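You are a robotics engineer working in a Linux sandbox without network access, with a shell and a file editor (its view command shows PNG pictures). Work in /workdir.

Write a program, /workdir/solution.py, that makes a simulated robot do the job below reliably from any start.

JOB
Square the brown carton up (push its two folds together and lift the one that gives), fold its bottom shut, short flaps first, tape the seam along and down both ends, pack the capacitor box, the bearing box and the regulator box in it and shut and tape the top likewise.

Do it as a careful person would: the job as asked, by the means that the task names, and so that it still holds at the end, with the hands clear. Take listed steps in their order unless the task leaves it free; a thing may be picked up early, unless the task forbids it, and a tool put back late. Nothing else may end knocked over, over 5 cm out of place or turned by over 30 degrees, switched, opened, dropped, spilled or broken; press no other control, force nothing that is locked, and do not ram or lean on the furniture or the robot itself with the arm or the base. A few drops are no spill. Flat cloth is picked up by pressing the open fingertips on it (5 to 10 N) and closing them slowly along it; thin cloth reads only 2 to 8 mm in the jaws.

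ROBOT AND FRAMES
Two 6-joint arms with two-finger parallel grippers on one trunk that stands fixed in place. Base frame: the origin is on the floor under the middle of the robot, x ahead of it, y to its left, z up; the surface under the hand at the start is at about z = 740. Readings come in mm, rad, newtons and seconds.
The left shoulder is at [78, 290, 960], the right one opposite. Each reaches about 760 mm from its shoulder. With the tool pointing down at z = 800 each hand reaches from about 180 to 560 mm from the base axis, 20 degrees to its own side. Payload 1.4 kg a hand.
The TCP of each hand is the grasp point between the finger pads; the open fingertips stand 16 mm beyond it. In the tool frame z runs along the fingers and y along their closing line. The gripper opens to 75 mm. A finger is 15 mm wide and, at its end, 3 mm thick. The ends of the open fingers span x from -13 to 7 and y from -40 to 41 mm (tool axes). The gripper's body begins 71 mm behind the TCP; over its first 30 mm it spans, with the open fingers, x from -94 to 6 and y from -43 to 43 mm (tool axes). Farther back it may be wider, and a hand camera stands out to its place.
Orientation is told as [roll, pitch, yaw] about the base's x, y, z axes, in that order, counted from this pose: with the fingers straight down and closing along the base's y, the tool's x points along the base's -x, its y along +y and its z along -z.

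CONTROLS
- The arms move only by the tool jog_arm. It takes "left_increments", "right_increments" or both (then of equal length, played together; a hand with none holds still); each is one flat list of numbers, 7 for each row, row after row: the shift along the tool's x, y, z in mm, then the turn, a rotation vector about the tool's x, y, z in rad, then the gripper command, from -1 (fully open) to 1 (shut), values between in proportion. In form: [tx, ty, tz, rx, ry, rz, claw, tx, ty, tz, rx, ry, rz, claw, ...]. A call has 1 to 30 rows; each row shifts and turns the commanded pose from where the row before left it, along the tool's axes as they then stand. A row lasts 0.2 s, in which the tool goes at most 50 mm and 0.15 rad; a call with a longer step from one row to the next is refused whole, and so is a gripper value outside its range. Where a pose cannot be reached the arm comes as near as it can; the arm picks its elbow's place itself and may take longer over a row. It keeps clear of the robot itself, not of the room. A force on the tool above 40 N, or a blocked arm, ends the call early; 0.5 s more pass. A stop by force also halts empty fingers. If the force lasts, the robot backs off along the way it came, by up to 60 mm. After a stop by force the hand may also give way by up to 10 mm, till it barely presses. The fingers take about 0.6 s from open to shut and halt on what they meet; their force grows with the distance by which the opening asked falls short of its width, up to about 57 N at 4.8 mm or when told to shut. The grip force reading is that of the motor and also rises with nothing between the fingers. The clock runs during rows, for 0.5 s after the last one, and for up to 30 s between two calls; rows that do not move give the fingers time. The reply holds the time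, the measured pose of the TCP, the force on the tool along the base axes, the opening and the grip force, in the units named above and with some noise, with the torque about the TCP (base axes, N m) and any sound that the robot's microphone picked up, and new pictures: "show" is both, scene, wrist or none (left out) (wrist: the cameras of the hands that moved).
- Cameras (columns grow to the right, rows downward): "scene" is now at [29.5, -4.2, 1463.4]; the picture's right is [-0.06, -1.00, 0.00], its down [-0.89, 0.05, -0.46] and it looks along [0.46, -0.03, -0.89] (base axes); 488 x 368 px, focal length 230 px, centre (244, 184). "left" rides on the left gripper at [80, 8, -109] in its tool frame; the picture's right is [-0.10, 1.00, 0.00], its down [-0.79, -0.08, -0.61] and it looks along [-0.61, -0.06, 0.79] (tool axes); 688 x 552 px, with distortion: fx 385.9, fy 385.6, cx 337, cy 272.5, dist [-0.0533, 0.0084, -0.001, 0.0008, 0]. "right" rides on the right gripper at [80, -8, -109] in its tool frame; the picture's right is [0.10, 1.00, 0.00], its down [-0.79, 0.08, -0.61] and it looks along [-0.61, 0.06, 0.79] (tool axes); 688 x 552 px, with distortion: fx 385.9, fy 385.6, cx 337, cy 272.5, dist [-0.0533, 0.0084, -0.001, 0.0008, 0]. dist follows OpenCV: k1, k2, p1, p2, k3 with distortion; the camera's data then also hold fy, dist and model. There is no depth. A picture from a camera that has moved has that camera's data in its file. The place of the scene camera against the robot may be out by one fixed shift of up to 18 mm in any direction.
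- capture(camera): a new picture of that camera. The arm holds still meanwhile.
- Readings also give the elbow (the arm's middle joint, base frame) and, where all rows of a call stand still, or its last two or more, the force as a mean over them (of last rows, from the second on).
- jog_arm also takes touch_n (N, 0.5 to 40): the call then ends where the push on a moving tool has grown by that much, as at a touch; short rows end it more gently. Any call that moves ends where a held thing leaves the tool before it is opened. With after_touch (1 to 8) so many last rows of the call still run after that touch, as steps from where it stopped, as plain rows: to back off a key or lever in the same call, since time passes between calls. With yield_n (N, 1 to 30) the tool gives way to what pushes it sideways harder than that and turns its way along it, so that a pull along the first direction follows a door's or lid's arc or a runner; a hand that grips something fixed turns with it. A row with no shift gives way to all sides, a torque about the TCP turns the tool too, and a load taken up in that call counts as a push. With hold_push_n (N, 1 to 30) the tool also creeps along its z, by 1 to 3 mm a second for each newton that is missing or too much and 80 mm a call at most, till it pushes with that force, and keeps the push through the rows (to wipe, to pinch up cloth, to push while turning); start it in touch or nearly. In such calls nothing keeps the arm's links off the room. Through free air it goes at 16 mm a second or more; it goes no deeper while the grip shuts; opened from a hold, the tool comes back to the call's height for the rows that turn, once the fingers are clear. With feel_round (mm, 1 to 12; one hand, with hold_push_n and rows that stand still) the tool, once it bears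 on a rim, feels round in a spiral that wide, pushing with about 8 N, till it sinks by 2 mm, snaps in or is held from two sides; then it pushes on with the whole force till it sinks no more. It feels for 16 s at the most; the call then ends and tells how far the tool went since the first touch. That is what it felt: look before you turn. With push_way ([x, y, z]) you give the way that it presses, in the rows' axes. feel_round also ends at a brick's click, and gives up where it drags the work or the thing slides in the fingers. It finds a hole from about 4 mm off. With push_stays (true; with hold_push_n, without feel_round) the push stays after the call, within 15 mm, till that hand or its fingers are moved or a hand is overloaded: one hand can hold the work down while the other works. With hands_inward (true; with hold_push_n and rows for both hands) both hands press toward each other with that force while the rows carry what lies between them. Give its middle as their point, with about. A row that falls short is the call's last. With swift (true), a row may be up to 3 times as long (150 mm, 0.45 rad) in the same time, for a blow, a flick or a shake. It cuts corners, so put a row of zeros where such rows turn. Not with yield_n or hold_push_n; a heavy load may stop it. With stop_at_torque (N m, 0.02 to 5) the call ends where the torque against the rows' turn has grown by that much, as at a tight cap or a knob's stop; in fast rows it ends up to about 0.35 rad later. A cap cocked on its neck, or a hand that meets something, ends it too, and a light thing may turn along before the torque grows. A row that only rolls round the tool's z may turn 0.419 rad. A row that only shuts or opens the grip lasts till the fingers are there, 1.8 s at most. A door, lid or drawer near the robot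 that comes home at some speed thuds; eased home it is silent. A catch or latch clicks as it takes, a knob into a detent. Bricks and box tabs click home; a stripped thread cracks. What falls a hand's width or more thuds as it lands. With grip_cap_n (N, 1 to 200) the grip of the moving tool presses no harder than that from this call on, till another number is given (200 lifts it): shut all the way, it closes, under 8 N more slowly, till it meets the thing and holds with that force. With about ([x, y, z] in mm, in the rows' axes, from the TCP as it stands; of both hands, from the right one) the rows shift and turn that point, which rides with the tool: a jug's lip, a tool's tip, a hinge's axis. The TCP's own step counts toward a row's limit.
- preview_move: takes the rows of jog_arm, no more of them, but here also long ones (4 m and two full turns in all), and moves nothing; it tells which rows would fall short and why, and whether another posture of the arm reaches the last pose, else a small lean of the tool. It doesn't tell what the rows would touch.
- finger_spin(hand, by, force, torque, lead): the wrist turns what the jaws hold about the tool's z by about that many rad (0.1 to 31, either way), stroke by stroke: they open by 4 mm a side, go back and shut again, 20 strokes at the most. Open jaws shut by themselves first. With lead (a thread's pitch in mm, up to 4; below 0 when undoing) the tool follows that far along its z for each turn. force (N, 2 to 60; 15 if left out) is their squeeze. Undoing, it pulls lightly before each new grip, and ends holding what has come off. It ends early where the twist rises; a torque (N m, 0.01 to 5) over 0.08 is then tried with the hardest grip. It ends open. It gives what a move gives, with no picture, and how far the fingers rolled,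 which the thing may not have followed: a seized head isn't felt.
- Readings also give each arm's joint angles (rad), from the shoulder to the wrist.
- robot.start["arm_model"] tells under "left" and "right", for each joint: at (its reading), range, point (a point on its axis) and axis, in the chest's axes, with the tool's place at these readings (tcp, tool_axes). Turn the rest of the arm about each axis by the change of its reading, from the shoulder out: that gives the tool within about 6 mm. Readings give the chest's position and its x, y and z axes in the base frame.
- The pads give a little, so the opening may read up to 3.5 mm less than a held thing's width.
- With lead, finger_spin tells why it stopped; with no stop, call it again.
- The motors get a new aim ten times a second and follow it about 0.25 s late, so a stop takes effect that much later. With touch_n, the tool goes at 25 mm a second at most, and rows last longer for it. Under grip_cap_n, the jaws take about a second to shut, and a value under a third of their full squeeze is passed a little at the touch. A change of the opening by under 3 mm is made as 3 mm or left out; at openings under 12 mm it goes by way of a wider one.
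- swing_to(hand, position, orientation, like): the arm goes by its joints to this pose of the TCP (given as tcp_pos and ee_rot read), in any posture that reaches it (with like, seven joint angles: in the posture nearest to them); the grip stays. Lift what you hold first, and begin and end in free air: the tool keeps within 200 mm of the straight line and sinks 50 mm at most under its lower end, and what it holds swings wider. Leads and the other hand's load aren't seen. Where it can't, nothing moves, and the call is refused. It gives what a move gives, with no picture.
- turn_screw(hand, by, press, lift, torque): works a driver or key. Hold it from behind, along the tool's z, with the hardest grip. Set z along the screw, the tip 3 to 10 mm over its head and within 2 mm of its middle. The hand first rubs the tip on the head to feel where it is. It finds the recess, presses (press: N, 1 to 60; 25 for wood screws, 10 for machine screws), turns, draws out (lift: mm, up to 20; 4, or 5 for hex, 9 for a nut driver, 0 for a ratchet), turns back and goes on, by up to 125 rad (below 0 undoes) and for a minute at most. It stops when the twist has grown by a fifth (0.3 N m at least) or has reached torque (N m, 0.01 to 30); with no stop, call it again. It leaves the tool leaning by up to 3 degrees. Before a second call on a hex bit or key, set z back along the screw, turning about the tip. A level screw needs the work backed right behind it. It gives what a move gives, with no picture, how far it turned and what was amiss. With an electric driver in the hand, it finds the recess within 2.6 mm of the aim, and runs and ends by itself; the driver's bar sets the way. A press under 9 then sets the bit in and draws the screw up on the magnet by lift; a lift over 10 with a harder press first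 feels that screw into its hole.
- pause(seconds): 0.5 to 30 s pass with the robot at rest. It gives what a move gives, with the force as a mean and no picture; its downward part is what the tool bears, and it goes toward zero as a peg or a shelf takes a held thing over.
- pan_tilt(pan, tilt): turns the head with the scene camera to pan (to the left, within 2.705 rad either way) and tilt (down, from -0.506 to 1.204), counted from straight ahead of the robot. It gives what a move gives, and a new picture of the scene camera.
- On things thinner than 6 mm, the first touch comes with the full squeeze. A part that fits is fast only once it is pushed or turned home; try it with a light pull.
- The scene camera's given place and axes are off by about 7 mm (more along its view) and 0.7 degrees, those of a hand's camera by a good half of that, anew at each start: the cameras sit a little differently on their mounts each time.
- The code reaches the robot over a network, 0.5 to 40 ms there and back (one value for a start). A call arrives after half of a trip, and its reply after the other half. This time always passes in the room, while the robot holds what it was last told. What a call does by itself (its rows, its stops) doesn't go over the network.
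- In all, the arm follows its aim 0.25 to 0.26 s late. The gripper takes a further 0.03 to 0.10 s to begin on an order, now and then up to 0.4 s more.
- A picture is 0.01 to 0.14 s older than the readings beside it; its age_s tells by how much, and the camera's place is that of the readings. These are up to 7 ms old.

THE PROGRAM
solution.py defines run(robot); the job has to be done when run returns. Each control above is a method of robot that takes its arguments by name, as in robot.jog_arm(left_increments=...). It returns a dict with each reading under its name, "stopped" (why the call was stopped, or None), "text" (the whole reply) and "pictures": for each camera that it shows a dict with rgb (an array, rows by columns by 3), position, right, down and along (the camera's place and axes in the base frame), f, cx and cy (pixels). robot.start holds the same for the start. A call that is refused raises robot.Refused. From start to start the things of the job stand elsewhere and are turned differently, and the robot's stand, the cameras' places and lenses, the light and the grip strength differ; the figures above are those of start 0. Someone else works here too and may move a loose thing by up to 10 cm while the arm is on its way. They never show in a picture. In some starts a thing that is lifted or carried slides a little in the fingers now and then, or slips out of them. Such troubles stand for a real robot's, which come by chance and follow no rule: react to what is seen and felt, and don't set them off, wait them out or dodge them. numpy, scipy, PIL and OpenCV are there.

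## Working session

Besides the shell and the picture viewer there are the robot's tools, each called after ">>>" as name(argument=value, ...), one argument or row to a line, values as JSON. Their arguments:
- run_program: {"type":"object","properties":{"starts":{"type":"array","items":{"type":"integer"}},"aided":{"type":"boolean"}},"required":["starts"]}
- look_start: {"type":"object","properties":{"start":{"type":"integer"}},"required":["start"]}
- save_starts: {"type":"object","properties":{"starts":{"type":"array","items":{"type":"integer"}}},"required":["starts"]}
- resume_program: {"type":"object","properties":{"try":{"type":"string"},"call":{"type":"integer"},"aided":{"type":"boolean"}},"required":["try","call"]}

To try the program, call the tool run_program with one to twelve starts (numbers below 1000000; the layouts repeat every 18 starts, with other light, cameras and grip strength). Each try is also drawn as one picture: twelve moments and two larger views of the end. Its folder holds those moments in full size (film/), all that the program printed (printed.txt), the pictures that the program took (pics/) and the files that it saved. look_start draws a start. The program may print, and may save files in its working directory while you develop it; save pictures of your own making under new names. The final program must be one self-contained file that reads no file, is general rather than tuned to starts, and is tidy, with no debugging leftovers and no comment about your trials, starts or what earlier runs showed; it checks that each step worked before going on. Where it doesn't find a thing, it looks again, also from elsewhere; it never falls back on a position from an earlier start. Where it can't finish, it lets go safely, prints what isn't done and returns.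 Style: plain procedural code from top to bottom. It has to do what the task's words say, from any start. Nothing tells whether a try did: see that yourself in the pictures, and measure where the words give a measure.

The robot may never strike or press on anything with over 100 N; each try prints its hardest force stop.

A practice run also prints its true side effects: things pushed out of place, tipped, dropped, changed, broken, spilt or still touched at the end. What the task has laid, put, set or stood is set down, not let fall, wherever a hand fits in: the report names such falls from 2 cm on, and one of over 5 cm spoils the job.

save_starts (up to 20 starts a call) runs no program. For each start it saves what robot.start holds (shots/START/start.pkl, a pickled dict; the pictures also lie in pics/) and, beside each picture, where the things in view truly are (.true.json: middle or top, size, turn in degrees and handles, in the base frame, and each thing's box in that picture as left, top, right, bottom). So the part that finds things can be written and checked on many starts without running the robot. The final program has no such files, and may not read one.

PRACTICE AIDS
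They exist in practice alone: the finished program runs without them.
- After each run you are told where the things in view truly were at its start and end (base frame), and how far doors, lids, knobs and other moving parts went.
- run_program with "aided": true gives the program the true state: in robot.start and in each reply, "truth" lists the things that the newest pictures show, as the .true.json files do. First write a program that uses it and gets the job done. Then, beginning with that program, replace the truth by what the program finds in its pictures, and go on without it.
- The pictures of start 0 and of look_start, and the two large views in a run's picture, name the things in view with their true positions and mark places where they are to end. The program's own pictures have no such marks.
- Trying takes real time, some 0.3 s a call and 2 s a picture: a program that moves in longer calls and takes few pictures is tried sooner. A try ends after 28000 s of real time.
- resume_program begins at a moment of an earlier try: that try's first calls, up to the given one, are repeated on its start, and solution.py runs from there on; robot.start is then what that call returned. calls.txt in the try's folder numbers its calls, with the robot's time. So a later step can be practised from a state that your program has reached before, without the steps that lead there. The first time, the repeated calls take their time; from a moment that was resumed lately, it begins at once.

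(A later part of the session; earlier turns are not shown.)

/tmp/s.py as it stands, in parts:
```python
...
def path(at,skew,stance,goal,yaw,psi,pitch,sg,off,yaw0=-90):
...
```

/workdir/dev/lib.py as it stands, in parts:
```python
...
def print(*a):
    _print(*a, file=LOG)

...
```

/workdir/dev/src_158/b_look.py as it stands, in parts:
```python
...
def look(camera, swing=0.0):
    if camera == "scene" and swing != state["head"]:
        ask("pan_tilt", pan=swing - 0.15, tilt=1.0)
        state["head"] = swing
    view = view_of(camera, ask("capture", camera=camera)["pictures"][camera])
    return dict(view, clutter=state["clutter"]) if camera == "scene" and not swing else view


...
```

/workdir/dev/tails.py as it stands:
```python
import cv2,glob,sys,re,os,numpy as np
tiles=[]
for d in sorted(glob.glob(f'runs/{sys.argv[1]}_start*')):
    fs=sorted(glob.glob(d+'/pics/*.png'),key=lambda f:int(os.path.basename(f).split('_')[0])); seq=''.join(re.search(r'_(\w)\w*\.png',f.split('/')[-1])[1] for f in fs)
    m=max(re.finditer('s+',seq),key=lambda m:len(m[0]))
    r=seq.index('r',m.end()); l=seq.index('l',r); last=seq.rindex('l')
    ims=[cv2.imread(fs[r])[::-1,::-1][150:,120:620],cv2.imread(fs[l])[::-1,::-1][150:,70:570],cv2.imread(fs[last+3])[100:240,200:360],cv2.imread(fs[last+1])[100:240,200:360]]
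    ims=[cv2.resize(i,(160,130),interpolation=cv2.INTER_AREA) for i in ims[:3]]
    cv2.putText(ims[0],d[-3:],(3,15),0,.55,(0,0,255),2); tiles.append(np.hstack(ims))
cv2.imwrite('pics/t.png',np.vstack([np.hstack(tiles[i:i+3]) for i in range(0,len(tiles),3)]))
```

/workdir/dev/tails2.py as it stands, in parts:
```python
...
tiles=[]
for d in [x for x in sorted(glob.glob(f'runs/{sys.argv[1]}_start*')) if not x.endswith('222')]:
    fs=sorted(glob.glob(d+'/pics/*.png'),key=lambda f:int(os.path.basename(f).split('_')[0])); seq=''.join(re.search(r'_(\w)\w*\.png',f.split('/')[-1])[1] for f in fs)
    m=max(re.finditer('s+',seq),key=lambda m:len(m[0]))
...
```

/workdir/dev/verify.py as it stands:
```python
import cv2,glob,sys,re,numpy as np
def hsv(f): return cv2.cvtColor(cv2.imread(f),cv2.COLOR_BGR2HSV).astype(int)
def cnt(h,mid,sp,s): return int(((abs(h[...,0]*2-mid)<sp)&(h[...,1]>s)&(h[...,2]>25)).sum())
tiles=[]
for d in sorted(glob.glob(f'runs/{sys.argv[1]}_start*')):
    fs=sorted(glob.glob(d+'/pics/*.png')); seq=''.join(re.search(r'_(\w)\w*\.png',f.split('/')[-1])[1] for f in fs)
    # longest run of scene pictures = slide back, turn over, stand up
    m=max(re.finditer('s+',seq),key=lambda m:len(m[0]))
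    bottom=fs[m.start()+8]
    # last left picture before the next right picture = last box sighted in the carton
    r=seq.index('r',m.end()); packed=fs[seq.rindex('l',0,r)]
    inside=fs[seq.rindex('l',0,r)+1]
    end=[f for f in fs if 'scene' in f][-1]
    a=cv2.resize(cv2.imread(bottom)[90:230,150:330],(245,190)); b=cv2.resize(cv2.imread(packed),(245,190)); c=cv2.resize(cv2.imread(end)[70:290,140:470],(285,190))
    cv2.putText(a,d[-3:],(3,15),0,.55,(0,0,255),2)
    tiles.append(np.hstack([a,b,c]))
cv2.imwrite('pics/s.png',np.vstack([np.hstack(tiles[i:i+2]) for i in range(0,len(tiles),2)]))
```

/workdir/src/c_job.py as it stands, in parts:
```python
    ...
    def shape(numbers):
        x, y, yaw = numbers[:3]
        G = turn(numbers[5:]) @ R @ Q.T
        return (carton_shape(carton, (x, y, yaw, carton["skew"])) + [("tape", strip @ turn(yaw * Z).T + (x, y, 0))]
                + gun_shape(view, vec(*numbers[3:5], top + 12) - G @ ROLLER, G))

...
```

>>> run_program(
  starts=[244,245,246,247,248,249,250,251,252,253,254,255],
)

```text
start 244: the program ran to its end; ended at 953 s after 634 calls; force stops 0; side effects: none; picture: runs/158_start244/film.png
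truly, at the start (base frame, mm): brown carton middle [290.0, -125.0, 742.0], turned -90.0 degrees; capacitor box middle [424.0, 26.0, 758.0], turned -12.0 degrees; brown carton inside top [245.0, -125.0, 818.0], turned -90.0 degrees; bearing box middle [283.0, 155.0, 754.0], turned -90.0 degrees; regulator box middle [427.0, 170.0, 762.0], turned -36.0 degrees; brown carton back wall middle [290.0, -275.0, 751.0], turned to 178.0 degrees (shut 90.0, open 0.0); brown carton back top flap middle [379.0, -275.0, 751.0], turned to 0.0 degrees (shut 90.0, open 0.0); brown carton front top flap middle [379.0, -125.0, 742.0], turned to 0.0 degrees (shut 90.0, open 0.0); brown carton back bottom flap middle [201.0, -275.0, 751.0], turned to 0.0 degrees (shut 90.0, open 0.0); brown carton left wall middle [290.0, -90.0, 748.0], turned to 2.0 degrees (shut 90.0, open 0.0); brown carton left top flap middle [375.0, -90.0, 748.0], turned to 0.0 degrees (shut 90.0, open 0.0); brown carton left bottom flap middle [205.0, -90.0, 748.0], turned to 0.0 degrees (shut 90.0, open 0.0); brown carton front bottom flap middle [201.0, -125.0, 742.0], turned to 0.0 degrees (shut 90.0, open 0.0); carton leaflet middle [669.0, -200.0, 873.0], turned -90.0 degrees; red tape gun middle [304.0, -566.0, 769.0], turned 10.0 degrees
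truly, at the end (base frame, mm): brown carton middle [508.0, -73.0, 792.0], turned -89.0 degrees; red tape gun middle [299.0, -567.0, 769.0], turned 15.0 degrees; brown carton left wall middle [428.0, 34.0, 792.0], turned to 88.2 degrees (shut 90.0, open 0.0); brown carton left top flap middle [430.0, -4.0, 839.0], turned to 90.0 degrees (shut 90.0, open 0.0)
truly, parts that move: brown carton back wall turns from 90 (shut) to 0 (open) degrees: 178 at the start, 45 to 178 on the way, 91.8 at the end; brown carton back top flap turns from 90 (shut) to 0 (open) degrees: 0 at the start, -9.4 to 90.3 on the way, 90.3 at the end; brown carton front top flap turns from 90 (shut) to 0 (open) degrees: 0 at the start, -3.8 to 89.7 on the way, 89.7 at the end; brown carton back bottom flap turns from 90 (shut) to 0 (open) degrees: 0 at the start, -3.9 to 90.1 on the way, 90 at the end; brown carton left wall turns from 90 (shut) to 0 (open) degrees: 2 at the start, 2 to 135 on the way, 88.2 at the end; brown carton left top flap turns from 90 (shut) to 0 (open) degrees: 0 at the start, 0 to 171.1 on the way, 90 at the end; brown carton left bottom flap turns from 90 (shut) to 0 (open) degrees: 0 at the start, 0 to 172 on the way, 91 at the end; brown carton front bottom flap turns from 90 (shut) to 0 (open) degrees: 0 at the start, -15.4 to 90.5 on the way, 90 at the end
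The carton is packed, shut and taped.

start 245: the program ran to its end; ended at 951 s after 637 calls; force stops 0; side effects: none; picture: runs/158_start245/film.png
truly, at the start (base frame, mm): brown carton middle [340.0, -143.0, 742.0], turned -88.0 degrees; capacitor box middle [232.0, 101.0, 758.0], turned -39.0 degrees; brown carton inside top [296.0, -145.0, 818.0], turned -88.0 degrees; bearing box middle [504.0, 117.0, 754.0], turned 130.0 degrees; regulator box middle [437.0, 233.0, 762.0], turned -48.0 degrees; brown carton back wall middle [346.0, -293.0, 751.0], turned to 178.0 degrees (shut 90.0, open 0.0); brown carton left wall middle [339.0, -108.0, 748.0], turned to 2.0 degrees (shut 90.0, open 0.0); brown carton front bottom flap middle [251.0, -147.0, 742.0], turned to 0.0 degrees (shut 90.0, open 0.0); brown carton front top flap middle [429.0, -140.0, 742.0], turned to 0.0 degrees (shut 90.0, open 0.0); brown carton back bottom flap middle [258.0, -297.0, 751.0], turned to 0.0 degrees (shut 90.0, open 0.0); brown carton left bottom flap middle [254.0, -112.0, 748.0], turned to 0.0 degrees (shut 90.0, open 0.0); brown carton back top flap middle [435.0, -289.0, 751.0], turned to 0.0 degrees (shut 90.0, open 0.0); brown carton left top flap middle [423.0, -105.0, 748.0], turned to 0.0 degrees (shut 90.0, open 0.0); carton leaflet middle [710.0, -177.0, 873.0], turned -77.0 degrees; red tape gun middle [367.0, -548.0, 769.0], turned 3.0 degrees
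truly, at the end (base frame, mm): brown carton middle [500.0, -59.0, 792.0], turned -85.0 degrees; red tape gun middle [365.0, -559.0, 769.0], turned -1.0 degrees; brown carton left wall middle [415.0, 43.0, 792.0], turned to 87.4 degrees (shut 90.0, open 0.0); brown carton left top flap middle [419.0, 5.0, 836.0], turned to 94.8 degrees (shut 90.0, open 0.0)
truly, parts that move: brown carton back wall turns from 90 (shut) to 0 (open) degrees: 178 at the start, 45 to 178 on the way, 92.6 at the end; brown carton left wall turns from 90 (shut) to 0 (open) degrees: 2 at the start, 2 to 135 on the way, 87.4 at the end; brown carton front bottom flap turns from 90 (shut) to 0 (open) degrees: 0 at the start, -4.2 to 90.4 on the way, 90 at the end; brown carton front top flap turns from 90 (shut) to 0 (open) degrees: 0 at the start, -5.8 to 90.4 on the way, 90.4 at the end; brown carton back bottom flap turns from 90 (shut) to 0 (open) degrees: 0 at the start, -5.5 to 90.3 on the way, 90.1 at the end; brown carton left bottom flap turns from 90 (shut) to 0 (open) degrees: 0 at the start, -0.5 to 172 on the way, 89.7 at the end; brown carton back top flap turns from 90 (shut) to 0 (open) degrees: 0 at the start, -4.8 to 90.3 on the way, 90.3 at the end; brown carton left top flap turns from 90 (shut) to 0 (open) degrees: 0 at the start, 0 to 172 on the way, 94.8 at the end
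The carton is packed, shut and taped.

start 246: the program ran to its end; ended at 974 s after 655 calls; force stops 0; side effects: none; picture: runs/158_start246/film.png
truly, at the start (base frame, mm): brown carton middle [437.0, -228.0, 742.0], turned -83.0 degrees; capacitor box middle [405.0, -35.0, 758.0], turned -55.0 degrees; brown carton inside top [393.0, -233.0, 818.0], turned -83.0 degrees; bearing box middle [550.0, -30.0, 754.0], turned -40.0 degrees; regulator box middle [605.0, 69.0, 762.0], turned -153.0 degrees; brown carton front bottom flap middle [349.0, -239.0, 742.0], turned to 0.0 degrees (shut 90.0, open 0.0); brown carton left bottom flap middle [349.0, -203.0, 748.0], turned to 0.0 degrees (shut 90.0, open 0.0); brown carton back bottom flap middle [367.0, -387.0, 751.0], turned to 0.0 degrees (shut 90.0, open 0.0); brown carton left wall middle [433.0, -193.0, 748.0], turned to 2.0 degrees (shut 90.0, open 0.0); brown carton back wall middle [455.0, -377.0, 751.0], turned to 178.0 degrees (shut 90.0, open 0.0); brown carton left top flap middle [517.0, -183.0, 748.0], turned to 0.0 degrees (shut 90.0, open 0.0); brown carton front top flap middle [525.0, -217.0, 742.0], turned to 0.0 degrees (shut 90.0, open 0.0); brown carton back top flap middle [543.0, -366.0, 751.0], turned to 0.0 degrees (shut 90.0, open 0.0)
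truly, at the end (base frame, mm): brown carton middle [516.0, -81.0, 792.0], turned -92.0 degrees; red tape gun middle [493.0, -650.0, 769.0], turned 5.0 degrees; brown carton left wall middle [442.0, 32.0, 792.0], turned to 88.6 degrees (shut 90.0, open 0.0)
truly, parts that move: brown carton front bottom flap turns from 90 (shut) to 0 (open) degrees: 0 at the start, -14.3 to 90.3 on the way, 90 at the end; brown carton left bottom flap turns from 90 (shut) to 0 (open) degrees: 0 at the start, 0 to 166.3 on the way, 89.7 at the end; brown carton back bottom flap turns from 90 (shut) to 0 (open) degrees: 0 at the start, -6 to 90.3 on the way, 90.1 at the end; brown carton left wall turns from 90 (shut) to 0 (open) degrees: 2 at the start, 2 to 131.4 on the way, 88.6 at the end; brown carton back wall turns from 90 (shut) to 0 (open) degrees: 178 at the start, 48.6 to 178 on the way, 91.4 at the end; brown carton left top flap turns from 90 (shut) to 0 (open) degrees: 0 at the start, -1.2 to 161.8 on the way, 92 at the end; brown carton front top flap turns from 90 (shut) to 0 (open) degrees: 0 at the start, -5.8 to 90.4 on the way, 90.4 at the end; brown carton back top flap turns from 90 (shut) to 0 (open) degrees: 0 at the start, -9.6 to 90.5 on the way, 90.5 at the end
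The carton is packed, shut and taped.

start 247: the program ran to its end; ended at 1106 s after 747 calls; force stops 0; side effects: none; picture: runs/158_start247/film.png
truly, at the start (base frame, mm): brown carton middle [468.0, -87.0, 742.0], turned -102.0 degrees; capacitor box middle [257.0, 167.0, 758.0], turned -68.0 degrees; brown carton inside top [425.0, -78.0, 818.0], turned -102.0 degrees; bearing box middle [605.0, 115.0, 754.0], turned -73.0 degrees; regulator box middle [409.0, 190.0, 762.0], turned 120.0 degrees; brown carton front bottom flap middle [381.0, -69.0, 742.0], turned to 0.0 degrees (shut 90.0, open 0.0); brown carton back bottom flap middle [350.0, -215.0, 751.0], turned to 0.0 degrees (shut 90.0, open 0.0); brown carton left bottom flap middle [392.0, -35.0, 748.0], turned to 0.0 degrees (shut 90.0, open 0.0); brown carton back wall middle [437.0, -234.0, 751.0], turned to 178.0 degrees (shut 90.0, open 0.0); brown carton left wall middle [475.0, -53.0, 748.0], turned to 2.0 degrees (shut 90.0, open 0.0); brown carton front top flap middle [555.0, -106.0, 742.0], turned to 0.0 degrees (shut 90.0, open 0.0); brown carton back top flap middle [524.0, -252.0, 751.0], turned to 0.0 degrees (shut 90.0, open 0.0); brown carton left top flap middle [559.0, -70.0, 748.0], turned to 0.0 degrees (shut 90.0, open 0.0)
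truly, at the end (base frame, mm): brown carton middle [509.0, -62.0, 792.0], turned -87.0 degrees; red tape gun middle [413.0, -570.0, 769.0], turned 11.0 degrees; brown carton left wall middle [426.0, 41.0, 792.0], turned to 87.4 degrees (shut 90.0, open 0.0); brown carton left top flap middle [430.0, 4.0, 836.0], turned to 94.9 degrees (shut 90.0, open 0.0)
truly, parts that move: brown carton front bottom flap turns from 90 (shut) to 0 (open) degrees: 0 at the start, -5 to 90.5 on the way, 90.2 at the end; brown carton back bottom flap turns from 90 (shut) to 0 (open) degrees: 0 at the start, -6 to 90.4 on the way, 90.2 at the end; brown carton left bottom flap turns from 90 (shut) to 0 (open) degrees: 0 at the start, 0 to 172 on the way, 91.6 at the end; brown carton back wall turns from 90 (shut) to 0 (open) degrees: 178 at the start, 45 to 178 on the way, 92.6 at the end; brown carton left wall turns from 90 (shut) to 0 (open) degrees: 2 at the start, 2 to 135 on the way, 87.4 at the end; brown carton front top flap turns from 90 (shut) to 0 (open) degrees: 0 at the start, -5 to 90.5 on the way, 90.4 at the end; brown carton back top flap turns from 90 (shut) to 0 (open) degrees: 0 at the start, -5.2 to 90.4 on the way, 90.4 at the end; brown carton left top flap turns from 90 (shut) to 0 (open) degrees: 0 at the start, 0 to 172 on the way, 94.9 at the end
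The carton is packed, shut and taped.

start 248: the program ran to its end; ended at 988 s after 653 calls; force stops 0; side effects: none; picture: runs/158_start248/film.png
truly, at the start (base frame, mm): brown carton middle [417.0, -188.0, 742.0], turned -61.0 degrees; capacitor box middle [414.0, 105.0, 758.0], turned -90.0 degrees; brown carton inside top [378.0, -210.0, 818.0], turned -61.0 degrees; bearing box middle [513.0, 166.0, 754.0], turned 126.0 degrees; regulator box middle [618.0, -21.0, 762.0], turned -139.0 degrees; brown carton left bottom flap middle [325.0, -199.0, 748.0], turned to 0.0 degrees (shut 90.0, open 0.0); brown carton front bottom flap middle [339.0, -231.0, 742.0], turned to 0.0 degrees (shut 90.0, open 0.0); brown carton left wall middle [400.0, -158.0, 748.0], turned to 2.0 degrees (shut 90.0, open 0.0); brown carton left top flap middle [474.0, -116.0, 748.0], turned to 0.0 degrees (shut 90.0, open 0.0); brown carton front top flap middle [495.0, -145.0, 742.0], turned to 0.0 degrees (shut 90.0, open 0.0); brown carton back bottom flap middle [412.0, -362.0, 751.0], turned to 0.0 degrees (shut 90.0, open 0.0); brown carton back wall middle [489.0, -319.0, 751.0], turned to 178.0 degrees (shut 90.0, open 0.0); brown carton back top flap middle [567.0, -276.0, 751.0], turned to 0.0 degrees (shut 90.0, open 0.0)
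truly, at the end (base frame, mm): brown carton middle [507.0, -64.0, 792.0], turned -88.0 degrees; red tape gun middle [468.0, -629.0, 769.0], turned 3.0 degrees; brown carton left wall middle [426.0, 42.0, 792.0], turned to 87.4 degrees (shut 90.0, open 0.0); brown carton left top flap middle [429.0, 4.0, 836.0], turned to 94.5 degrees (shut 90.0, open 0.0)
truly, parts that move: brown carton left bottom flap turns from 90 (shut) to 0 (open) degrees: 0 at the start, 0 to 172 on the way, 91.9 at the end; brown carton front bottom flap turns from 90 (shut) to 0 (open) degrees: 0 at the start, -7.4 to 90.5 on the way, 90.3 at the end; brown carton left wall turns from 90 (shut) to 0 (open) degrees: 2 at the start, 2 to 135 on the way, 87.4 at the end; brown carton left top flap turns from 90 (shut) to 0 (open) degrees: 0 at the start, -0.4 to 172 on the way, 94.5 at the end; brown carton front top flap turns from 90 (shut) to 0 (open) degrees: 0 at the start, -4.9 to 90.4 on the way, 90.4 at the end; brown carton back bottom flap turns from 90 (shut) to 0 (open) degrees: 0 at the start, -5 to 90.5 on the way, 90.2 at the end; brown carton back wall turns from 90 (shut) to 0 (open) degrees: 178 at the start, 45 to 178 on the way, 92.6 at the end; brown carton back top flap turns from 90 (shut) to 0 (open) degrees: 0 at the start, -5.1 to 90.5 on the way, 90.4 at the end
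The carton is packed, shut and taped.

start 249: the program ran to its end; ended at 988 s after 667 calls; force stops 0; side effects: none; picture: runs/158_start249/film.png
truly, at the start (base frame, mm): brown carton middle [350.0, 5.0, 742.0], turned -85.0 degrees; capacitor box middle [532.0, 264.0, 758.0], turned 0.0 degrees; brown carton inside top [306.0, 2.0, 818.0], turned -85.0 degrees; bearing box middle [614.0, 100.0, 754.0], turned 90.0 degrees; regulator box middle [438.0, 223.0, 762.0], turned 109.0 degrees; brown carton front bottom flap middle [262.0, -2.0, 742.0], turned to 0.0 degrees (shut 90.0, open 0.0); brown carton left bottom flap middle [263.0, 33.0, 748.0], turned to 0.0 degrees (shut 90.0, open 0.0); brown carton back bottom flap middle [274.0, -151.0, 751.0], turned to 0.0 degrees (shut 90.0, open 0.0); brown carton left wall middle [348.0, 40.0, 748.0], turned to 2.0 degrees (shut 90.0, open 0.0); brown carton back wall middle [362.0, -144.0, 751.0], turned to 178.0 degrees (shut 90.0, open 0.0); brown carton left top flap middle [432.0, 47.0, 748.0], turned to 0.0 degrees (shut 90.0, open 0.0); brown carton front top flap middle [439.0, 12.0, 742.0], turned to 0.0 degrees (shut 90.0, open 0.0); brown carton back top flap middle [451.0, -137.0, 751.0], turned to 0.0 degrees (shut 90.0, open 0.0)
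truly, at the end (base frame, mm): brown carton middle [515.0, -62.0, 792.0], turned -87.0 degrees; red tape gun middle [532.0, -502.0, 769.0], turned 27.0 degrees; brown carton left wall middle [433.0, 42.0, 792.0], turned to 87.4 degrees (shut 90.0, open 0.0); brown carton left top flap middle [436.0, 4.0, 836.0], turned to 95.2 degrees (shut 90.0, open 0.0)
truly, parts that move: brown carton front bottom flap turns from 90 (shut) to 0 (open) degrees: 0 at the start, -8.9 to 90.5 on the way, 90.1 at the end; brown carton left bottom flap turns from 90 (shut) to 0 (open) degrees: 0 at the start, 0 to 172 on the way, 89.8 at the end; brown carton back bottom flap turns from 90 (shut) to 0 (open) degrees: 0 at the start, -5.5 to 90.4 on the way, 90.2 at the end; brown carton left wall turns from 90 (shut) to 0 (open) degrees: 2 at the start, 2 to 135 on the way, 87.4 at the end; brown carton back wall turns from 90 (shut) to 0 (open) degrees: 178 at the start, 45 to 178 on the way, 92.6 at the end; brown carton left top flap turns from 90 (shut) to 0 (open) degrees: 0 at the start, 0 to 172 on the way, 95.2 at the end; brown carton front top flap turns from 90 (shut) to 0 (open) degrees: 0 at the start, -5.4 to 90.5 on the way, 90.4 at the end; brown carton back top flap turns from 90 (shut) to 0 (open) degrees: 0 at the start, -6.2 to 90.4 on the way, 90.4 at the end
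The carton is packed, shut and taped.

start 250: the program ran to its end; ended at 1017 s after 682 calls; force stops 0; side effects: none; picture: runs/158_start250/film.png
truly, at the start (base frame, mm): brown carton middle [375.0, -67.0, 742.0], turned -87.0 degrees; capacitor box middle [365.0, 196.0, 758.0], turned -130.0 degrees; brown carton inside top [330.0, -69.0, 818.0], turned -87.0 degrees; bearing box middle [471.0, 190.0, 754.0], turned 100.0 degrees; regulator box middle [423.0, 92.0, 762.0], turned 172.0 degrees; brown carton back bottom flap middle [293.0, -221.0, 751.0], turned to 0.0 degrees (shut 90.0, open 0.0); brown carton front bottom flap middle [286.0, -72.0, 742.0], turned to 0.0 degrees (shut 90.0, open 0.0); brown carton left bottom flap middle [288.0, -36.0, 748.0], turned to 0.0 degrees (shut 90.0, open 0.0); brown carton back wall middle [382.0, -217.0, 751.0], turned to 178.0 degrees (shut 90.0, open 0.0); brown carton left wall middle [373.0, -32.0, 748.0], turned to 2.0 degrees (shut 90.0, open 0.0); brown carton back top flap middle [471.0, -213.0, 751.0], turned to 0.0 degrees (shut 90.0, open 0.0); brown carton front top flap middle [463.0, -63.0, 742.0], turned to 0.0 degrees (shut 90.0, open 0.0); brown carton left top flap middle [458.0, -28.0, 748.0], turned to 0.0 degrees (shut 90.0, open 0.0); red tape gun middle [374.0, -470.0, 769.0], turned 10.0 degrees
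truly, at the end (base frame, mm): red tape gun middle [374.0, -470.0, 769.0], turned 10.0 degrees; brown carton left wall middle [434.0, 35.0, 792.0], turned to 87.4 degrees (shut 90.0, open 0.0)
truly, parts that move: brown carton back bottom flap turns from 90 (shut) to 0 (open) degrees: 0 at the start, -5.3 to 90.3 on the way, 90 at the end; brown carton front bottom flap turns from 90 (shut) to 0 (open) degrees: 0 at the start, -12.6 to 90.3 on the way, 90 at the end; brown carton left bottom flap turns from 90 (shut) to 0 (open) degrees: 0 at the start, 0 to 172 on the way, 89.8 at the end; brown carton back wall turns from 90 (shut) to 0 (open) degrees: 178 at the start, 45 to 178 on the way, 92.6 at the end; brown carton left wall turns from 90 (shut) to 0 (open) degrees: 2 at the start, 2 to 135 on the way, 87.4 at the end; brown carton back top flap turns from 90 (shut) to 0 (open) degrees: 0 at the start, -7.9 to 90.3 on the way, 90.3 at the end; brown carton front top flap turns from 90 (shut) to 0 (open) degrees: 0 at the start, -5.7 to 90.3 on the way, 90.3 at the end; brown carton left top flap turns from 90 (shut) to 0 (open) degrees: 0 at the start, -3.7 to 168.4 on the way, 90.2 at the end
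The carton is packed, shut and taped.

start 251: the program ran to its end; ended at 1067 s after 729 calls; force stops 1, the hardest at 52 N; side effects: none; picture: runs/158_start251/film.png
truly, at the start (base frame, mm): brown carton middle [290.0, -25.0, 742.0], turned -90.0 degrees; capacitor box middle [392.0, 158.0, 758.0], turned -68.0 degrees; brown carton inside top [245.0, -25.0, 818.0], turned -90.0 degrees; bearing box middle [414.0, 297.0, 754.0], turned 44.0 degrees; regulator box middle [501.0, 176.0, 762.0], turned 169.0 degrees; brown carton left wall middle [290.0, 10.0, 748.0], turned to 2.0 degrees (shut 90.0, open 0.0); brown carton front top flap middle [379.0, -25.0, 742.0], turned to 0.0 degrees (shut 90.0, open 0.0); brown carton left top flap middle [375.0, 10.0, 748.0], turned to 0.0 degrees (shut 90.0, open 0.0); brown carton back wall middle [290.0, -175.0, 751.0], turned to 178.0 degrees (shut 90.0, open 0.0); brown carton back top flap middle [379.0, -175.0, 751.0], turned to 0.0 degrees (shut 90.0, open 0.0); brown carton front bottom flap middle [201.0, -25.0, 742.0], turned to 0.0 degrees (shut 90.0, open 0.0); brown carton left bottom flap middle [205.0, 10.0, 748.0], turned to 0.0 degrees (shut 90.0, open 0.0); brown carton back bottom flap middle [201.0, -175.0, 751.0], turned to 0.0 degrees (shut 90.0, open 0.0); carton leaflet middle [669.0, -100.0, 873.0], turned -90.0 degrees; red tape gun middle [304.0, -466.0, 769.0], turned 10.0 degrees
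truly, at the end (base frame, mm): brown carton middle [501.0, -62.0, 792.0], turned -87.0 degrees; red tape gun middle [302.0, -468.0, 769.0], turned 7.0 degrees; brown carton left wall middle [419.0, 42.0, 792.0], turned to 87.4 degrees (shut 90.0, open 0.0); brown carton left top flap middle [422.0, 5.0, 833.0], turned to 98.7 degrees (shut 90.0, open 0.0)
truly, parts that move: brown carton left wall turns from 90 (shut) to 0 (open) degrees: 2 at the start, 2 to 134.6 on the way, 87.4 at the end; brown carton front top flap turns from 90 (shut) to 0 (open) degrees: 0 at the start, -6.3 to 90.5 on the way, 90.5 at the end; brown carton left top flap turns from 90 (shut) to 0 (open) degrees: 0 at the start, -1.5 to 172 on the way, 98.7 at the end; brown carton back wall turns from 90 (shut) to 0 (open) degrees: 178 at the start, 45.4 to 178 on the way, 92.6 at the end; brown carton back top flap turns from 90 (shut) to 0 (open) degrees: 0 at the start, -4.5 to 90.5 on the way, 90.4 at the end; brown carton front bottom flap turns from 90 (shut) to 0 (open) degrees: 0 at the start, -4.8 to 90.5 on the way, 90.2 at the end; brown carton left bottom flap turns from 90 (shut) to 0 (open) degrees: 0 at the start, 0 to 172 on the way, 91.7 at the end; brown carton back bottom flap turns from 90 (shut) to 0 (open) degrees: 0 at the start, -6.1 to 90.4 on the way, 90.1 at the end
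The carton is packed, shut and taped.

start 252: the program ran to its end; ended at 1024 s after 667 calls; force stops 0; side effects: none; picture: runs/158_start252/film.png
truly, at the start (base frame, mm): brown carton middle [332.0, -89.0, 742.0], turned -85.0 degrees; capacitor box middle [369.0, 84.0, 758.0], turned -72.0 degrees; brown carton inside top [288.0, -93.0, 818.0], turned -85.0 degrees; bearing box middle [536.0, 183.0, 754.0], turned 44.0 degrees; regulator box middle [416.0, 187.0, 762.0], turned 102.0 degrees; brown carton left wall middle [329.0, -54.0, 748.0], turned to 2.0 degrees (shut 90.0, open 0.0); brown carton left bottom flap middle [245.0, -62.0, 748.0], turned to 0.0 degrees (shut 90.0, open 0.0); brown carton front bottom flap middle [244.0, -97.0, 742.0], turned to 0.0 degrees (shut 90.0, open 0.0); brown carton back wall middle [346.0, -238.0, 751.0], turned to 178.0 degrees (shut 90.0, open 0.0); brown carton back bottom flap middle [257.0, -246.0, 751.0], turned to 0.0 degrees (shut 90.0, open 0.0); brown carton left top flap middle [414.0, -46.0, 748.0], turned to 0.0 degrees (shut 90.0, open 0.0); brown carton front top flap middle [421.0, -81.0, 742.0], turned to 0.0 degrees (shut 90.0, open 0.0); brown carton back top flap middle [434.0, -230.0, 751.0], turned to 0.0 degrees (shut 90.0, open 0.0); red tape gun middle [426.0, -434.0, 769.0], turned 14.0 degrees
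truly, at the end (base frame, mm): brown carton middle [506.0, -65.0, 792.0], turned -88.0 degrees; red tape gun middle [433.0, -434.0, 769.0], turned 11.0 degrees; brown carton left wall middle [427.0, 41.0, 792.0], turned to 87.4 degrees (shut 90.0, open 0.0); brown carton left top flap middle [429.0, 3.0, 836.0], turned to 95.3 degrees (shut 90.0, open 0.0)
truly, parts that move: brown carton left wall turns from 90 (shut) to 0 (open) degrees: 2 at the start, 2 to 135 on the way, 87.4 at the end; brown carton left bottom flap turns from 90 (shut) to 0 (open) degrees: 0 at the start, 0 to 172 on the way, 90.6 at the end; brown carton front bottom flap turns from 90 (shut) to 0 (open) degrees: 0 at the start, -5.2 to 90.4 on the way, 90 at the end; brown carton back wall turns from 90 (shut) to 0 (open) degrees: 178 at the start, 45 to 178 on the way, 92.6 at the end; brown carton back bottom flap turns from 90 (shut) to 0 (open) degrees: 0 at the start, -5.2 to 90.4 on the way, 90 at the end; brown carton left top flap turns from 90 (shut) to 0 (open) degrees: 0 at the start, -3.2 to 172 on the way, 95.3 at the end; brown carton front top flap turns from 90 (shut) to 0 (open) degrees: 0 at the start, -6.2 to 90.4 on the way, 90.4 at the end; brown carton back top flap turns from 90 (shut) to 0 (open) degrees: 0 at the start, -6.1 to 90.3 on the way, 90.3 at the end
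The carton is packed, shut and taped.

start 253: the program ran to its end; ended at 865 s after 619 calls; force stops 0; side effects: none; picture: runs/158_start253/film.png
truly, at the start (base frame, mm): brown carton middle [445.0, -152.0, 742.0], turned -88.0 degrees; capacitor box middle [353.0, 257.0, 758.0], turned 151.0 degrees; brown carton inside top [401.0, -153.0, 818.0], turned -88.0 degrees; bearing box middle [486.0, 185.0, 754.0], turned -122.0 degrees; regulator box middle [378.0, 42.0, 762.0], turned 155.0 degrees; brown carton front bottom flap middle [356.0, -155.0, 742.0], turned to 0.0 degrees (shut 90.0, open 0.0); brown carton back bottom flap middle [361.0, -304.0, 751.0], turned to 0.0 degrees (shut 90.0, open 0.0); brown carton left bottom flap middle [359.0, -119.0, 748.0], turned to 0.0 degrees (shut 90.0, open 0.0); brown carton back wall middle [450.0, -301.0, 751.0], turned to 178.0 degrees (shut 90.0, open 0.0); brown carton left wall middle [444.0, -116.0, 748.0], turned to 2.0 degrees (shut 90.0, open 0.0); brown carton front top flap middle [534.0, -149.0, 742.0], turned to 0.0 degrees (shut 90.0, open 0.0); brown carton left top flap middle [529.0, -114.0, 748.0], turned to 0.0 degrees (shut 90.0, open 0.0); brown carton back top flap middle [539.0, -298.0, 751.0], turned to 0.0 degrees (shut 90.0, open 0.0); red tape gun middle [467.0, -522.0, 769.0], turned 9.0 degrees
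truly, at the end (base frame, mm): brown carton middle [521.0, -74.0, 792.0], turned -90.0 degrees; red tape gun middle [466.0, -526.0, 769.0], turned 10.0 degrees; brown carton left wall middle [444.0, 35.0, 792.0], turned to 88.0 degrees (shut 90.0, open 0.0)
truly, parts that move: brown carton front bottom flap turns from 90 (shut) to 0 (open) degrees: 0 at the start, -9.1 to 90.4 on the way, 90.2 at the end; brown carton back bottom flap turns from 90 (shut) to 0 (open) degrees: 0 at the start, -5.9 to 90.5 on the way, 90.2 at the end; brown carton left bottom flap turns from 90 (shut) to 0 (open) degrees: 0 at the start, 0 to 171.2 on the way, 89.7 at the end; brown carton back wall turns from 90 (shut) to 0 (open) degrees: 178 at the start, 45 to 178 on the way, 92 at the end; brown carton left wall turns from 90 (shut) to 0 (open) degrees: 2 at the start, 2 to 135 on the way, 88 at the end; brown carton front top flap turns from 90 (shut) to 0 (open) degrees: 0 at the start, -5.2 to 90.4 on the way, 90.3 at the end; brown carton left top flap turns from 90 (shut) to 0 (open) degrees: 0 at the start, 0 to 165 on the way, 92 at the end; brown carton back top flap turns from 90 (shut) to 0 (open) degrees: 0 at the start, -5.7 to 90.6 on the way, 90.5 at the end
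The carton is packed, shut and taped.

start 254: the program ran to its end; ended at 938 s after 624 calls; force stops 0; side effects: none; picture: runs/158_start254/film.png
truly, at the start (base frame, mm): brown carton middle [472.0, -201.0, 742.0], turned -88.0 degrees; capacitor box middle [511.0, -22.0, 758.0], turned 82.0 degrees; brown carton inside top [428.0, -202.0, 818.0], turned -88.0 degrees; bearing box middle [266.0, 55.0, 754.0], turned 83.0 degrees; regulator box middle [365.0, -45.0, 762.0], turned -175.0 degrees; brown carton left bottom flap middle [386.0, -168.0, 748.0], turned to 0.0 degrees (shut 90.0, open 0.0); brown carton front bottom flap middle [384.0, -203.0, 742.0], turned to 0.0 degrees (shut 90.0, open 0.0); brown carton back bottom flap middle [388.0, -353.0, 751.0], turned to 0.0 degrees (shut 90.0, open 0.0); brown carton left wall middle [471.0, -166.0, 748.0], turned to 2.0 degrees (shut 90.0, open 0.0); brown carton back wall middle [476.0, -351.0, 751.0], turned to 178.0 degrees (shut 90.0, open 0.0); brown carton left top flap middle [556.0, -163.0, 748.0], turned to 0.0 degrees (shut 90.0, open 0.0); brown carton front top flap middle [561.0, -198.0, 742.0], turned to 0.0 degrees (shut 90.0, open 0.0); brown carton back top flap middle [565.0, -348.0, 751.0], turned to 0.0 degrees (shut 90.0, open 0.0)
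truly, at the end (base frame, mm): brown carton middle [509.0, -79.0, 792.0], turned -91.0 degrees; red tape gun middle [409.0, -611.0, 769.0], turned 29.0 degrees; brown carton left wall middle [434.0, 33.0, 792.0], turned to 89.4 degrees (shut 90.0, open 0.0)
truly, parts that move: brown carton left bottom flap turns from 90 (shut) to 0 (open) degrees: 0 at the start, 0 to 165.4 on the way, 89.7 at the end; brown carton front bottom flap turns from 90 (shut) to 0 (open) degrees: 0 at the start, -8.6 to 90.3 on the way, 90.1 at the end; brown carton back bottom flap turns from 90 (shut) to 0 (open) degrees: 0 at the start, -4.3 to 90.3 on the way, 90.1 at the end; brown carton left wall turns from 90 (shut) to 0 (open) degrees: 2 at the start, 2 to 135 on the way, 89.4 at the end; brown carton back wall turns from 90 (shut) to 0 (open) degrees: 178 at the start, 45 to 178 on the way, 90.6 at the end; brown carton left top flap turns from 90 (shut) to 0 (open) degrees: 0 at the start, 0 to 164.1 on the way, 90.5 at the end; brown carton front top flap turns from 90 (shut) to 0 (open) degrees: 0 at the start, -1.5 to 90.3 on the way, 90.3 at the end; brown carton back top flap turns from 90 (shut) to 0 (open) degrees: 0 at the start, -7.9 to 90.5 on the way, 90.4 at the end
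The carton is packed, shut and taped.

start 255: the program ran to its end; ended at 819 s after 565 calls; force stops 0; side effects: none; picture: runs/158_start255/film.png
truly, at the start (base frame, mm): capacitor box middle [516.0, -5.0, 758.0], turned 11.0 degrees; brown carton inside top [482.0, -195.0, 818.0], turned -103.0 degrees; bearing box middle [303.0, -87.0, 754.0], turned 14.0 degrees; regulator box middle [454.0, 195.0, 762.0], turned -26.0 degrees; brown carton back bottom flap middle [405.0, -331.0, 751.0], turned to 0.0 degrees (shut 90.0, open 0.0); brown carton front bottom flap middle [439.0, -185.0, 742.0], turned to 0.0 degrees (shut 90.0, open 0.0); brown carton left bottom flap middle [451.0, -152.0, 748.0], turned to 0.0 degrees (shut 90.0, open 0.0); brown carton back wall middle [491.0, -351.0, 751.0], turned to 178.0 degrees (shut 90.0, open 0.0); brown carton left wall middle [533.0, -171.0, 748.0], turned to 2.0 degrees (shut 90.0, open 0.0); brown carton back top flap middle [578.0, -372.0, 751.0], turned to 0.0 degrees (shut 90.0, open 0.0); brown carton front top flap middle [612.0, -226.0, 742.0], turned to 0.0 degrees (shut 90.0, open 0.0); brown carton left top flap middle [616.0, -191.0, 748.0], turned to 0.0 degrees (shut 90.0, open 0.0); red tape gun middle [472.0, -609.0, 769.0], turned -7.0 degrees
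truly, at the end (base frame, mm): brown carton middle [509.0, -68.0, 792.0], turned -89.0 degrees; red tape gun middle [479.0, -615.0, 769.0], turned -7.0 degrees; brown carton left wall middle [432.0, 40.0, 792.0], turned to 87.4 degrees (shut 90.0, open 0.0); brown carton left top flap middle [434.0, 2.0, 836.0], turned to 94.8 degrees (shut 90.0, open 0.0)
truly, parts that move: brown carton back bottom flap turns from 90 (shut) to 0 (open) degrees: 0 at the start, -5 to 90.3 on the way, 90.1 at the end; brown carton front bottom flap turns from 90 (shut) to 0 (open) degrees: 0 at the start, -5.7 to 90.4 on the way, 90.2 at the end; brown carton left bottom flap turns from 90 (shut) to 0 (open) degrees: 0 at the start, 0 to 172 on the way, 91.6 at the end; brown carton back wall turns from 90 (shut) to 0 (open) degrees: 178 at the start, 45 to 178 on the way, 92.6 at the end; brown carton left wall turns from 90 (shut) to 0 (open) degrees: 2 at the start, 2 to 135 on the way, 87.4 at the end; brown carton back top flap turns from 90 (shut) to 0 (open) degrees: 0 at the start, -6.1 to 90.4 on the way, 90.3 at the end; brown carton front top flap turns from 90 (shut) to 0 (open) degrees: 0 at the start, -5.3 to 90.4 on the way, 90.4 at the end; brown carton left top flap turns from 90 (shut) to 0 (open) degrees: 0 at the start, -3.8 to 172 on the way, 94.8 at the end
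The carton is packed, shut and taped.
```

```bash
cd /workdir && python3 dev/verify.py 158; python3 dev/tails.py 158; for d in runs/158_start*; do echo $d $(grep swing_to $d/calls.txt | cut -d' ' -f1 | tr '\n' ' '); done
```

```text
runs/158_start244
runs/158_start245
runs/158_start246 33 38
runs/158_start247 207 212 613 618
runs/158_start248
runs/158_start249
runs/158_start250
runs/158_start251 356 361 536 541 723 728
runs/158_start252 242 247
runs/158_start253
runs/158_start254
runs/158_start255
```

View /workdir/pics/s.png

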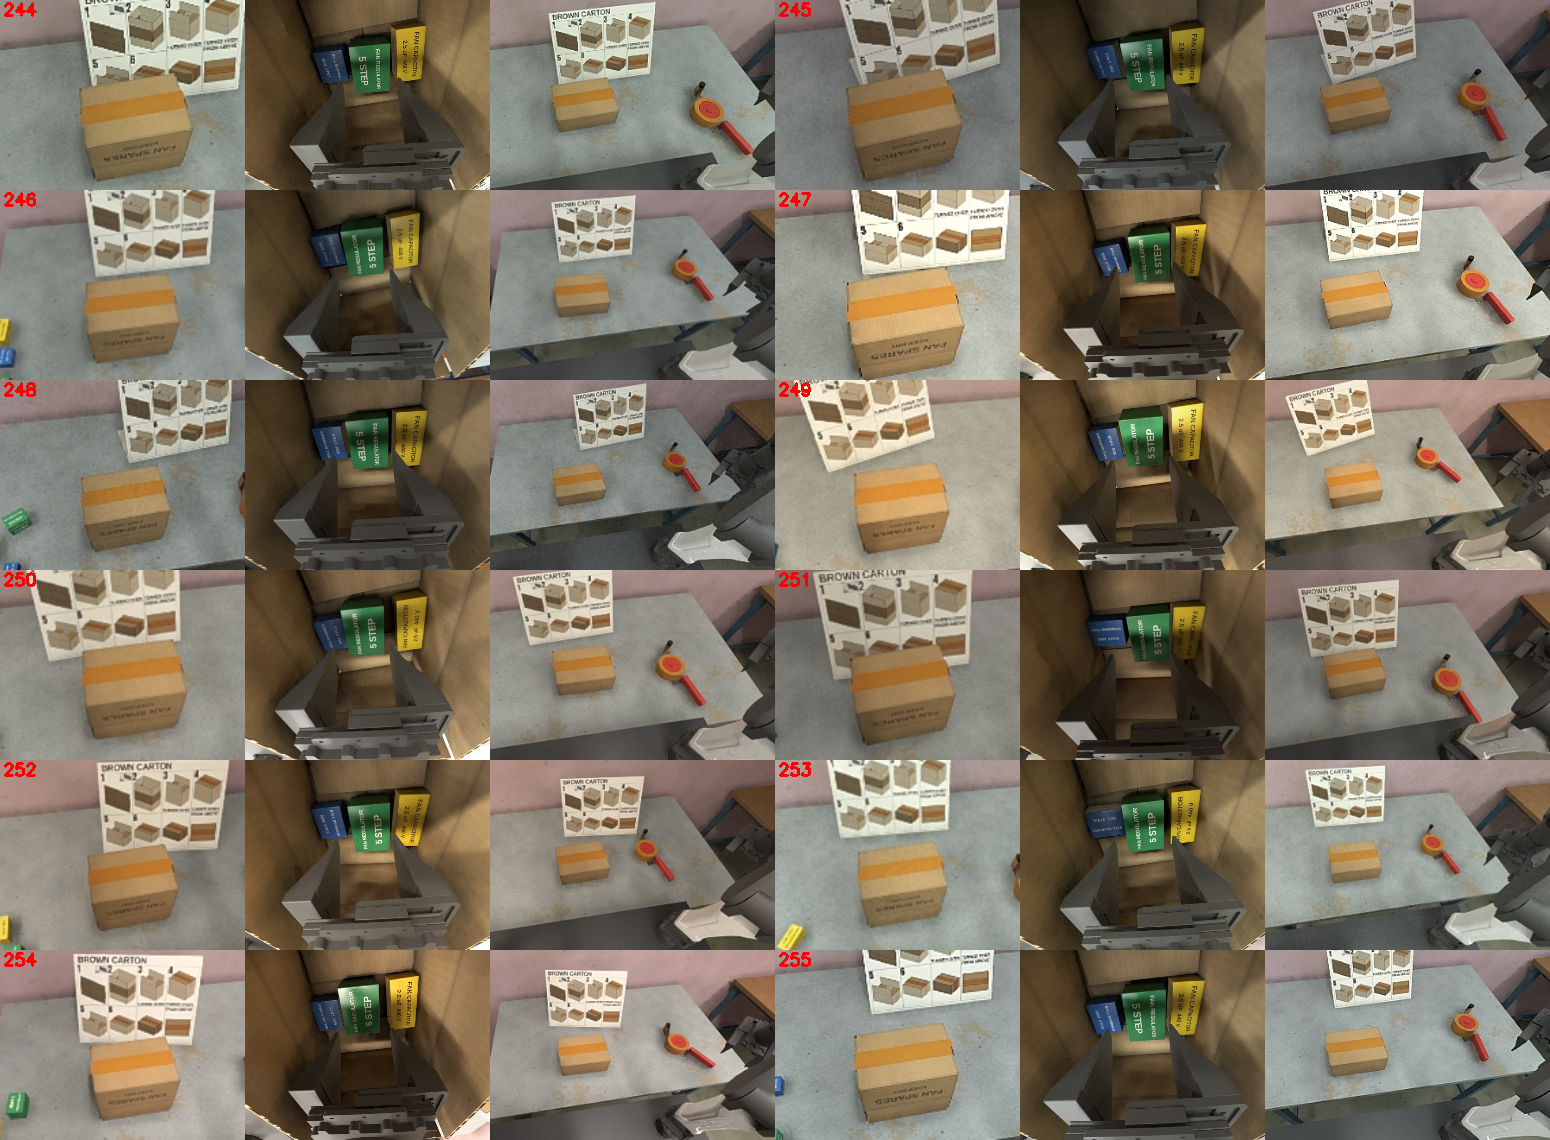

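View /workdir/pics/t.png

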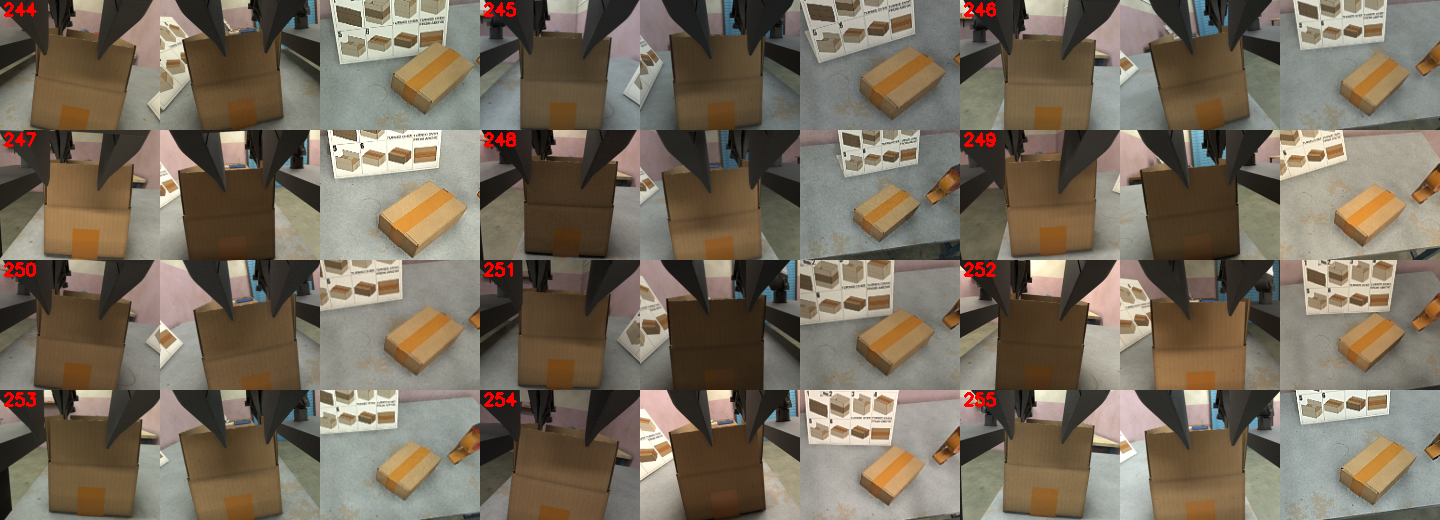

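```bash
cd /workdir && cat > dev/events.py <<'E'
import sys,glob,os,cv2,numpy as np
rows=[]
for d in sorted(glob.glob(f'runs/{sys.argv[1]}_start*')):
    calls=[l.split() for l in open(d+'/calls.txt') if l[0].isdigit()]
    fs=sorted(glob.glob(d+'/pics/*.png'),key=lambda f:int(os.path.basename(f).split('_')[0]))[3:]
    pc=[int(c[0]) for c in calls if c[-1] in('capture','pan_tilt')]
    assert len(pc)==len(fs),(d,len(pc),len(fs))
    last=-99
    for c in calls:
        n=int(c[0])
        if c[-1]=='swing_to':
            if n-last>8:
                k=int(np.searchsorted(pc,n)); t=[]
                print(d,n,' '.join(f'{x[0]}:{x[1]}{x[-1][0]}' for x in calls[pc[k-1]-1:n]))
                for i in range(k-3,k+3):
                    if i>=len(fs): t.append(np.zeros((190,250,3),np.uint8)); continue
                    im=cv2.imread(fs[i]); im=im[60:310,90:440] if im.shape[1]==488 else im[::-1,::-1]
                    im=cv2.resize(im,(250,190),interpolation=cv2.INTER_AREA); cv2.putText(im,f'{d[-3:]} call {pc[i]}',(3,14),0,.45,(0,255,255) if i<k else (0,0,255),1); t.append(im)
                rows.append(np.hstack(t))
            last=n
cv2.imwrite('pics/s.png',np.vstack(rows))
E
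python3 dev/events.py 158
```

```text
runs/158_start246 33 24:31.3c 25:34.0j 26:36.5j 27:37.7j 28:38.5j 29:39.5j 30:40.4j 31:41.6j 32:42.5j 33:43.3s
runs/158_start247 207 197:310.7c 198:312.4j 199:313.1j 200:314.3j 201:317.9j 202:318.6j 203:319.6j 204:320.5j 205:321.6j 206:323.7j 207:324.4s
runs/158_start247 613 606:896.7c 607:902.8j 608:903.5j 609:904.4j 610:905.3j 611:906.5j 612:908.8j 613:909.5s
runs/158_start251 356 346:527.3c 347:529.9j 348:531.0j 349:531.8j 350:536.7j 351:537.7j 352:538.6j 353:539.5j 354:540.8j 355:541.7j 356:542.5s
runs/158_start251 536 526:746.8c 527:748.3j 528:749.0j 529:750.0j 530:753.2j 531:753.9j 532:754.9j 533:755.8j 534:756.9j 535:759.3j 536:760.0s
runs/158_start251 723 707:1042.8c 708:1044.8j 709:1045.9j 710:1049.0j 711:1050.1j 712:1050.8j 713:1051.8j 714:1052.5j 715:1053.3j 716:1054.0j 717:1054.8j 718:1055.5j 719:1056.2j 720:1057.2j 721:1057.9j 722:1061.4j 723:1062.2s
runs/158_start252 242 231:367.1c 232:368.9j 233:369.6j 234:370.4j 235:371.5j 236:373.3j 237:374.0j 238:375.0j 239:375.9j 240:377.1j 241:380.2j 242:381.0s
```

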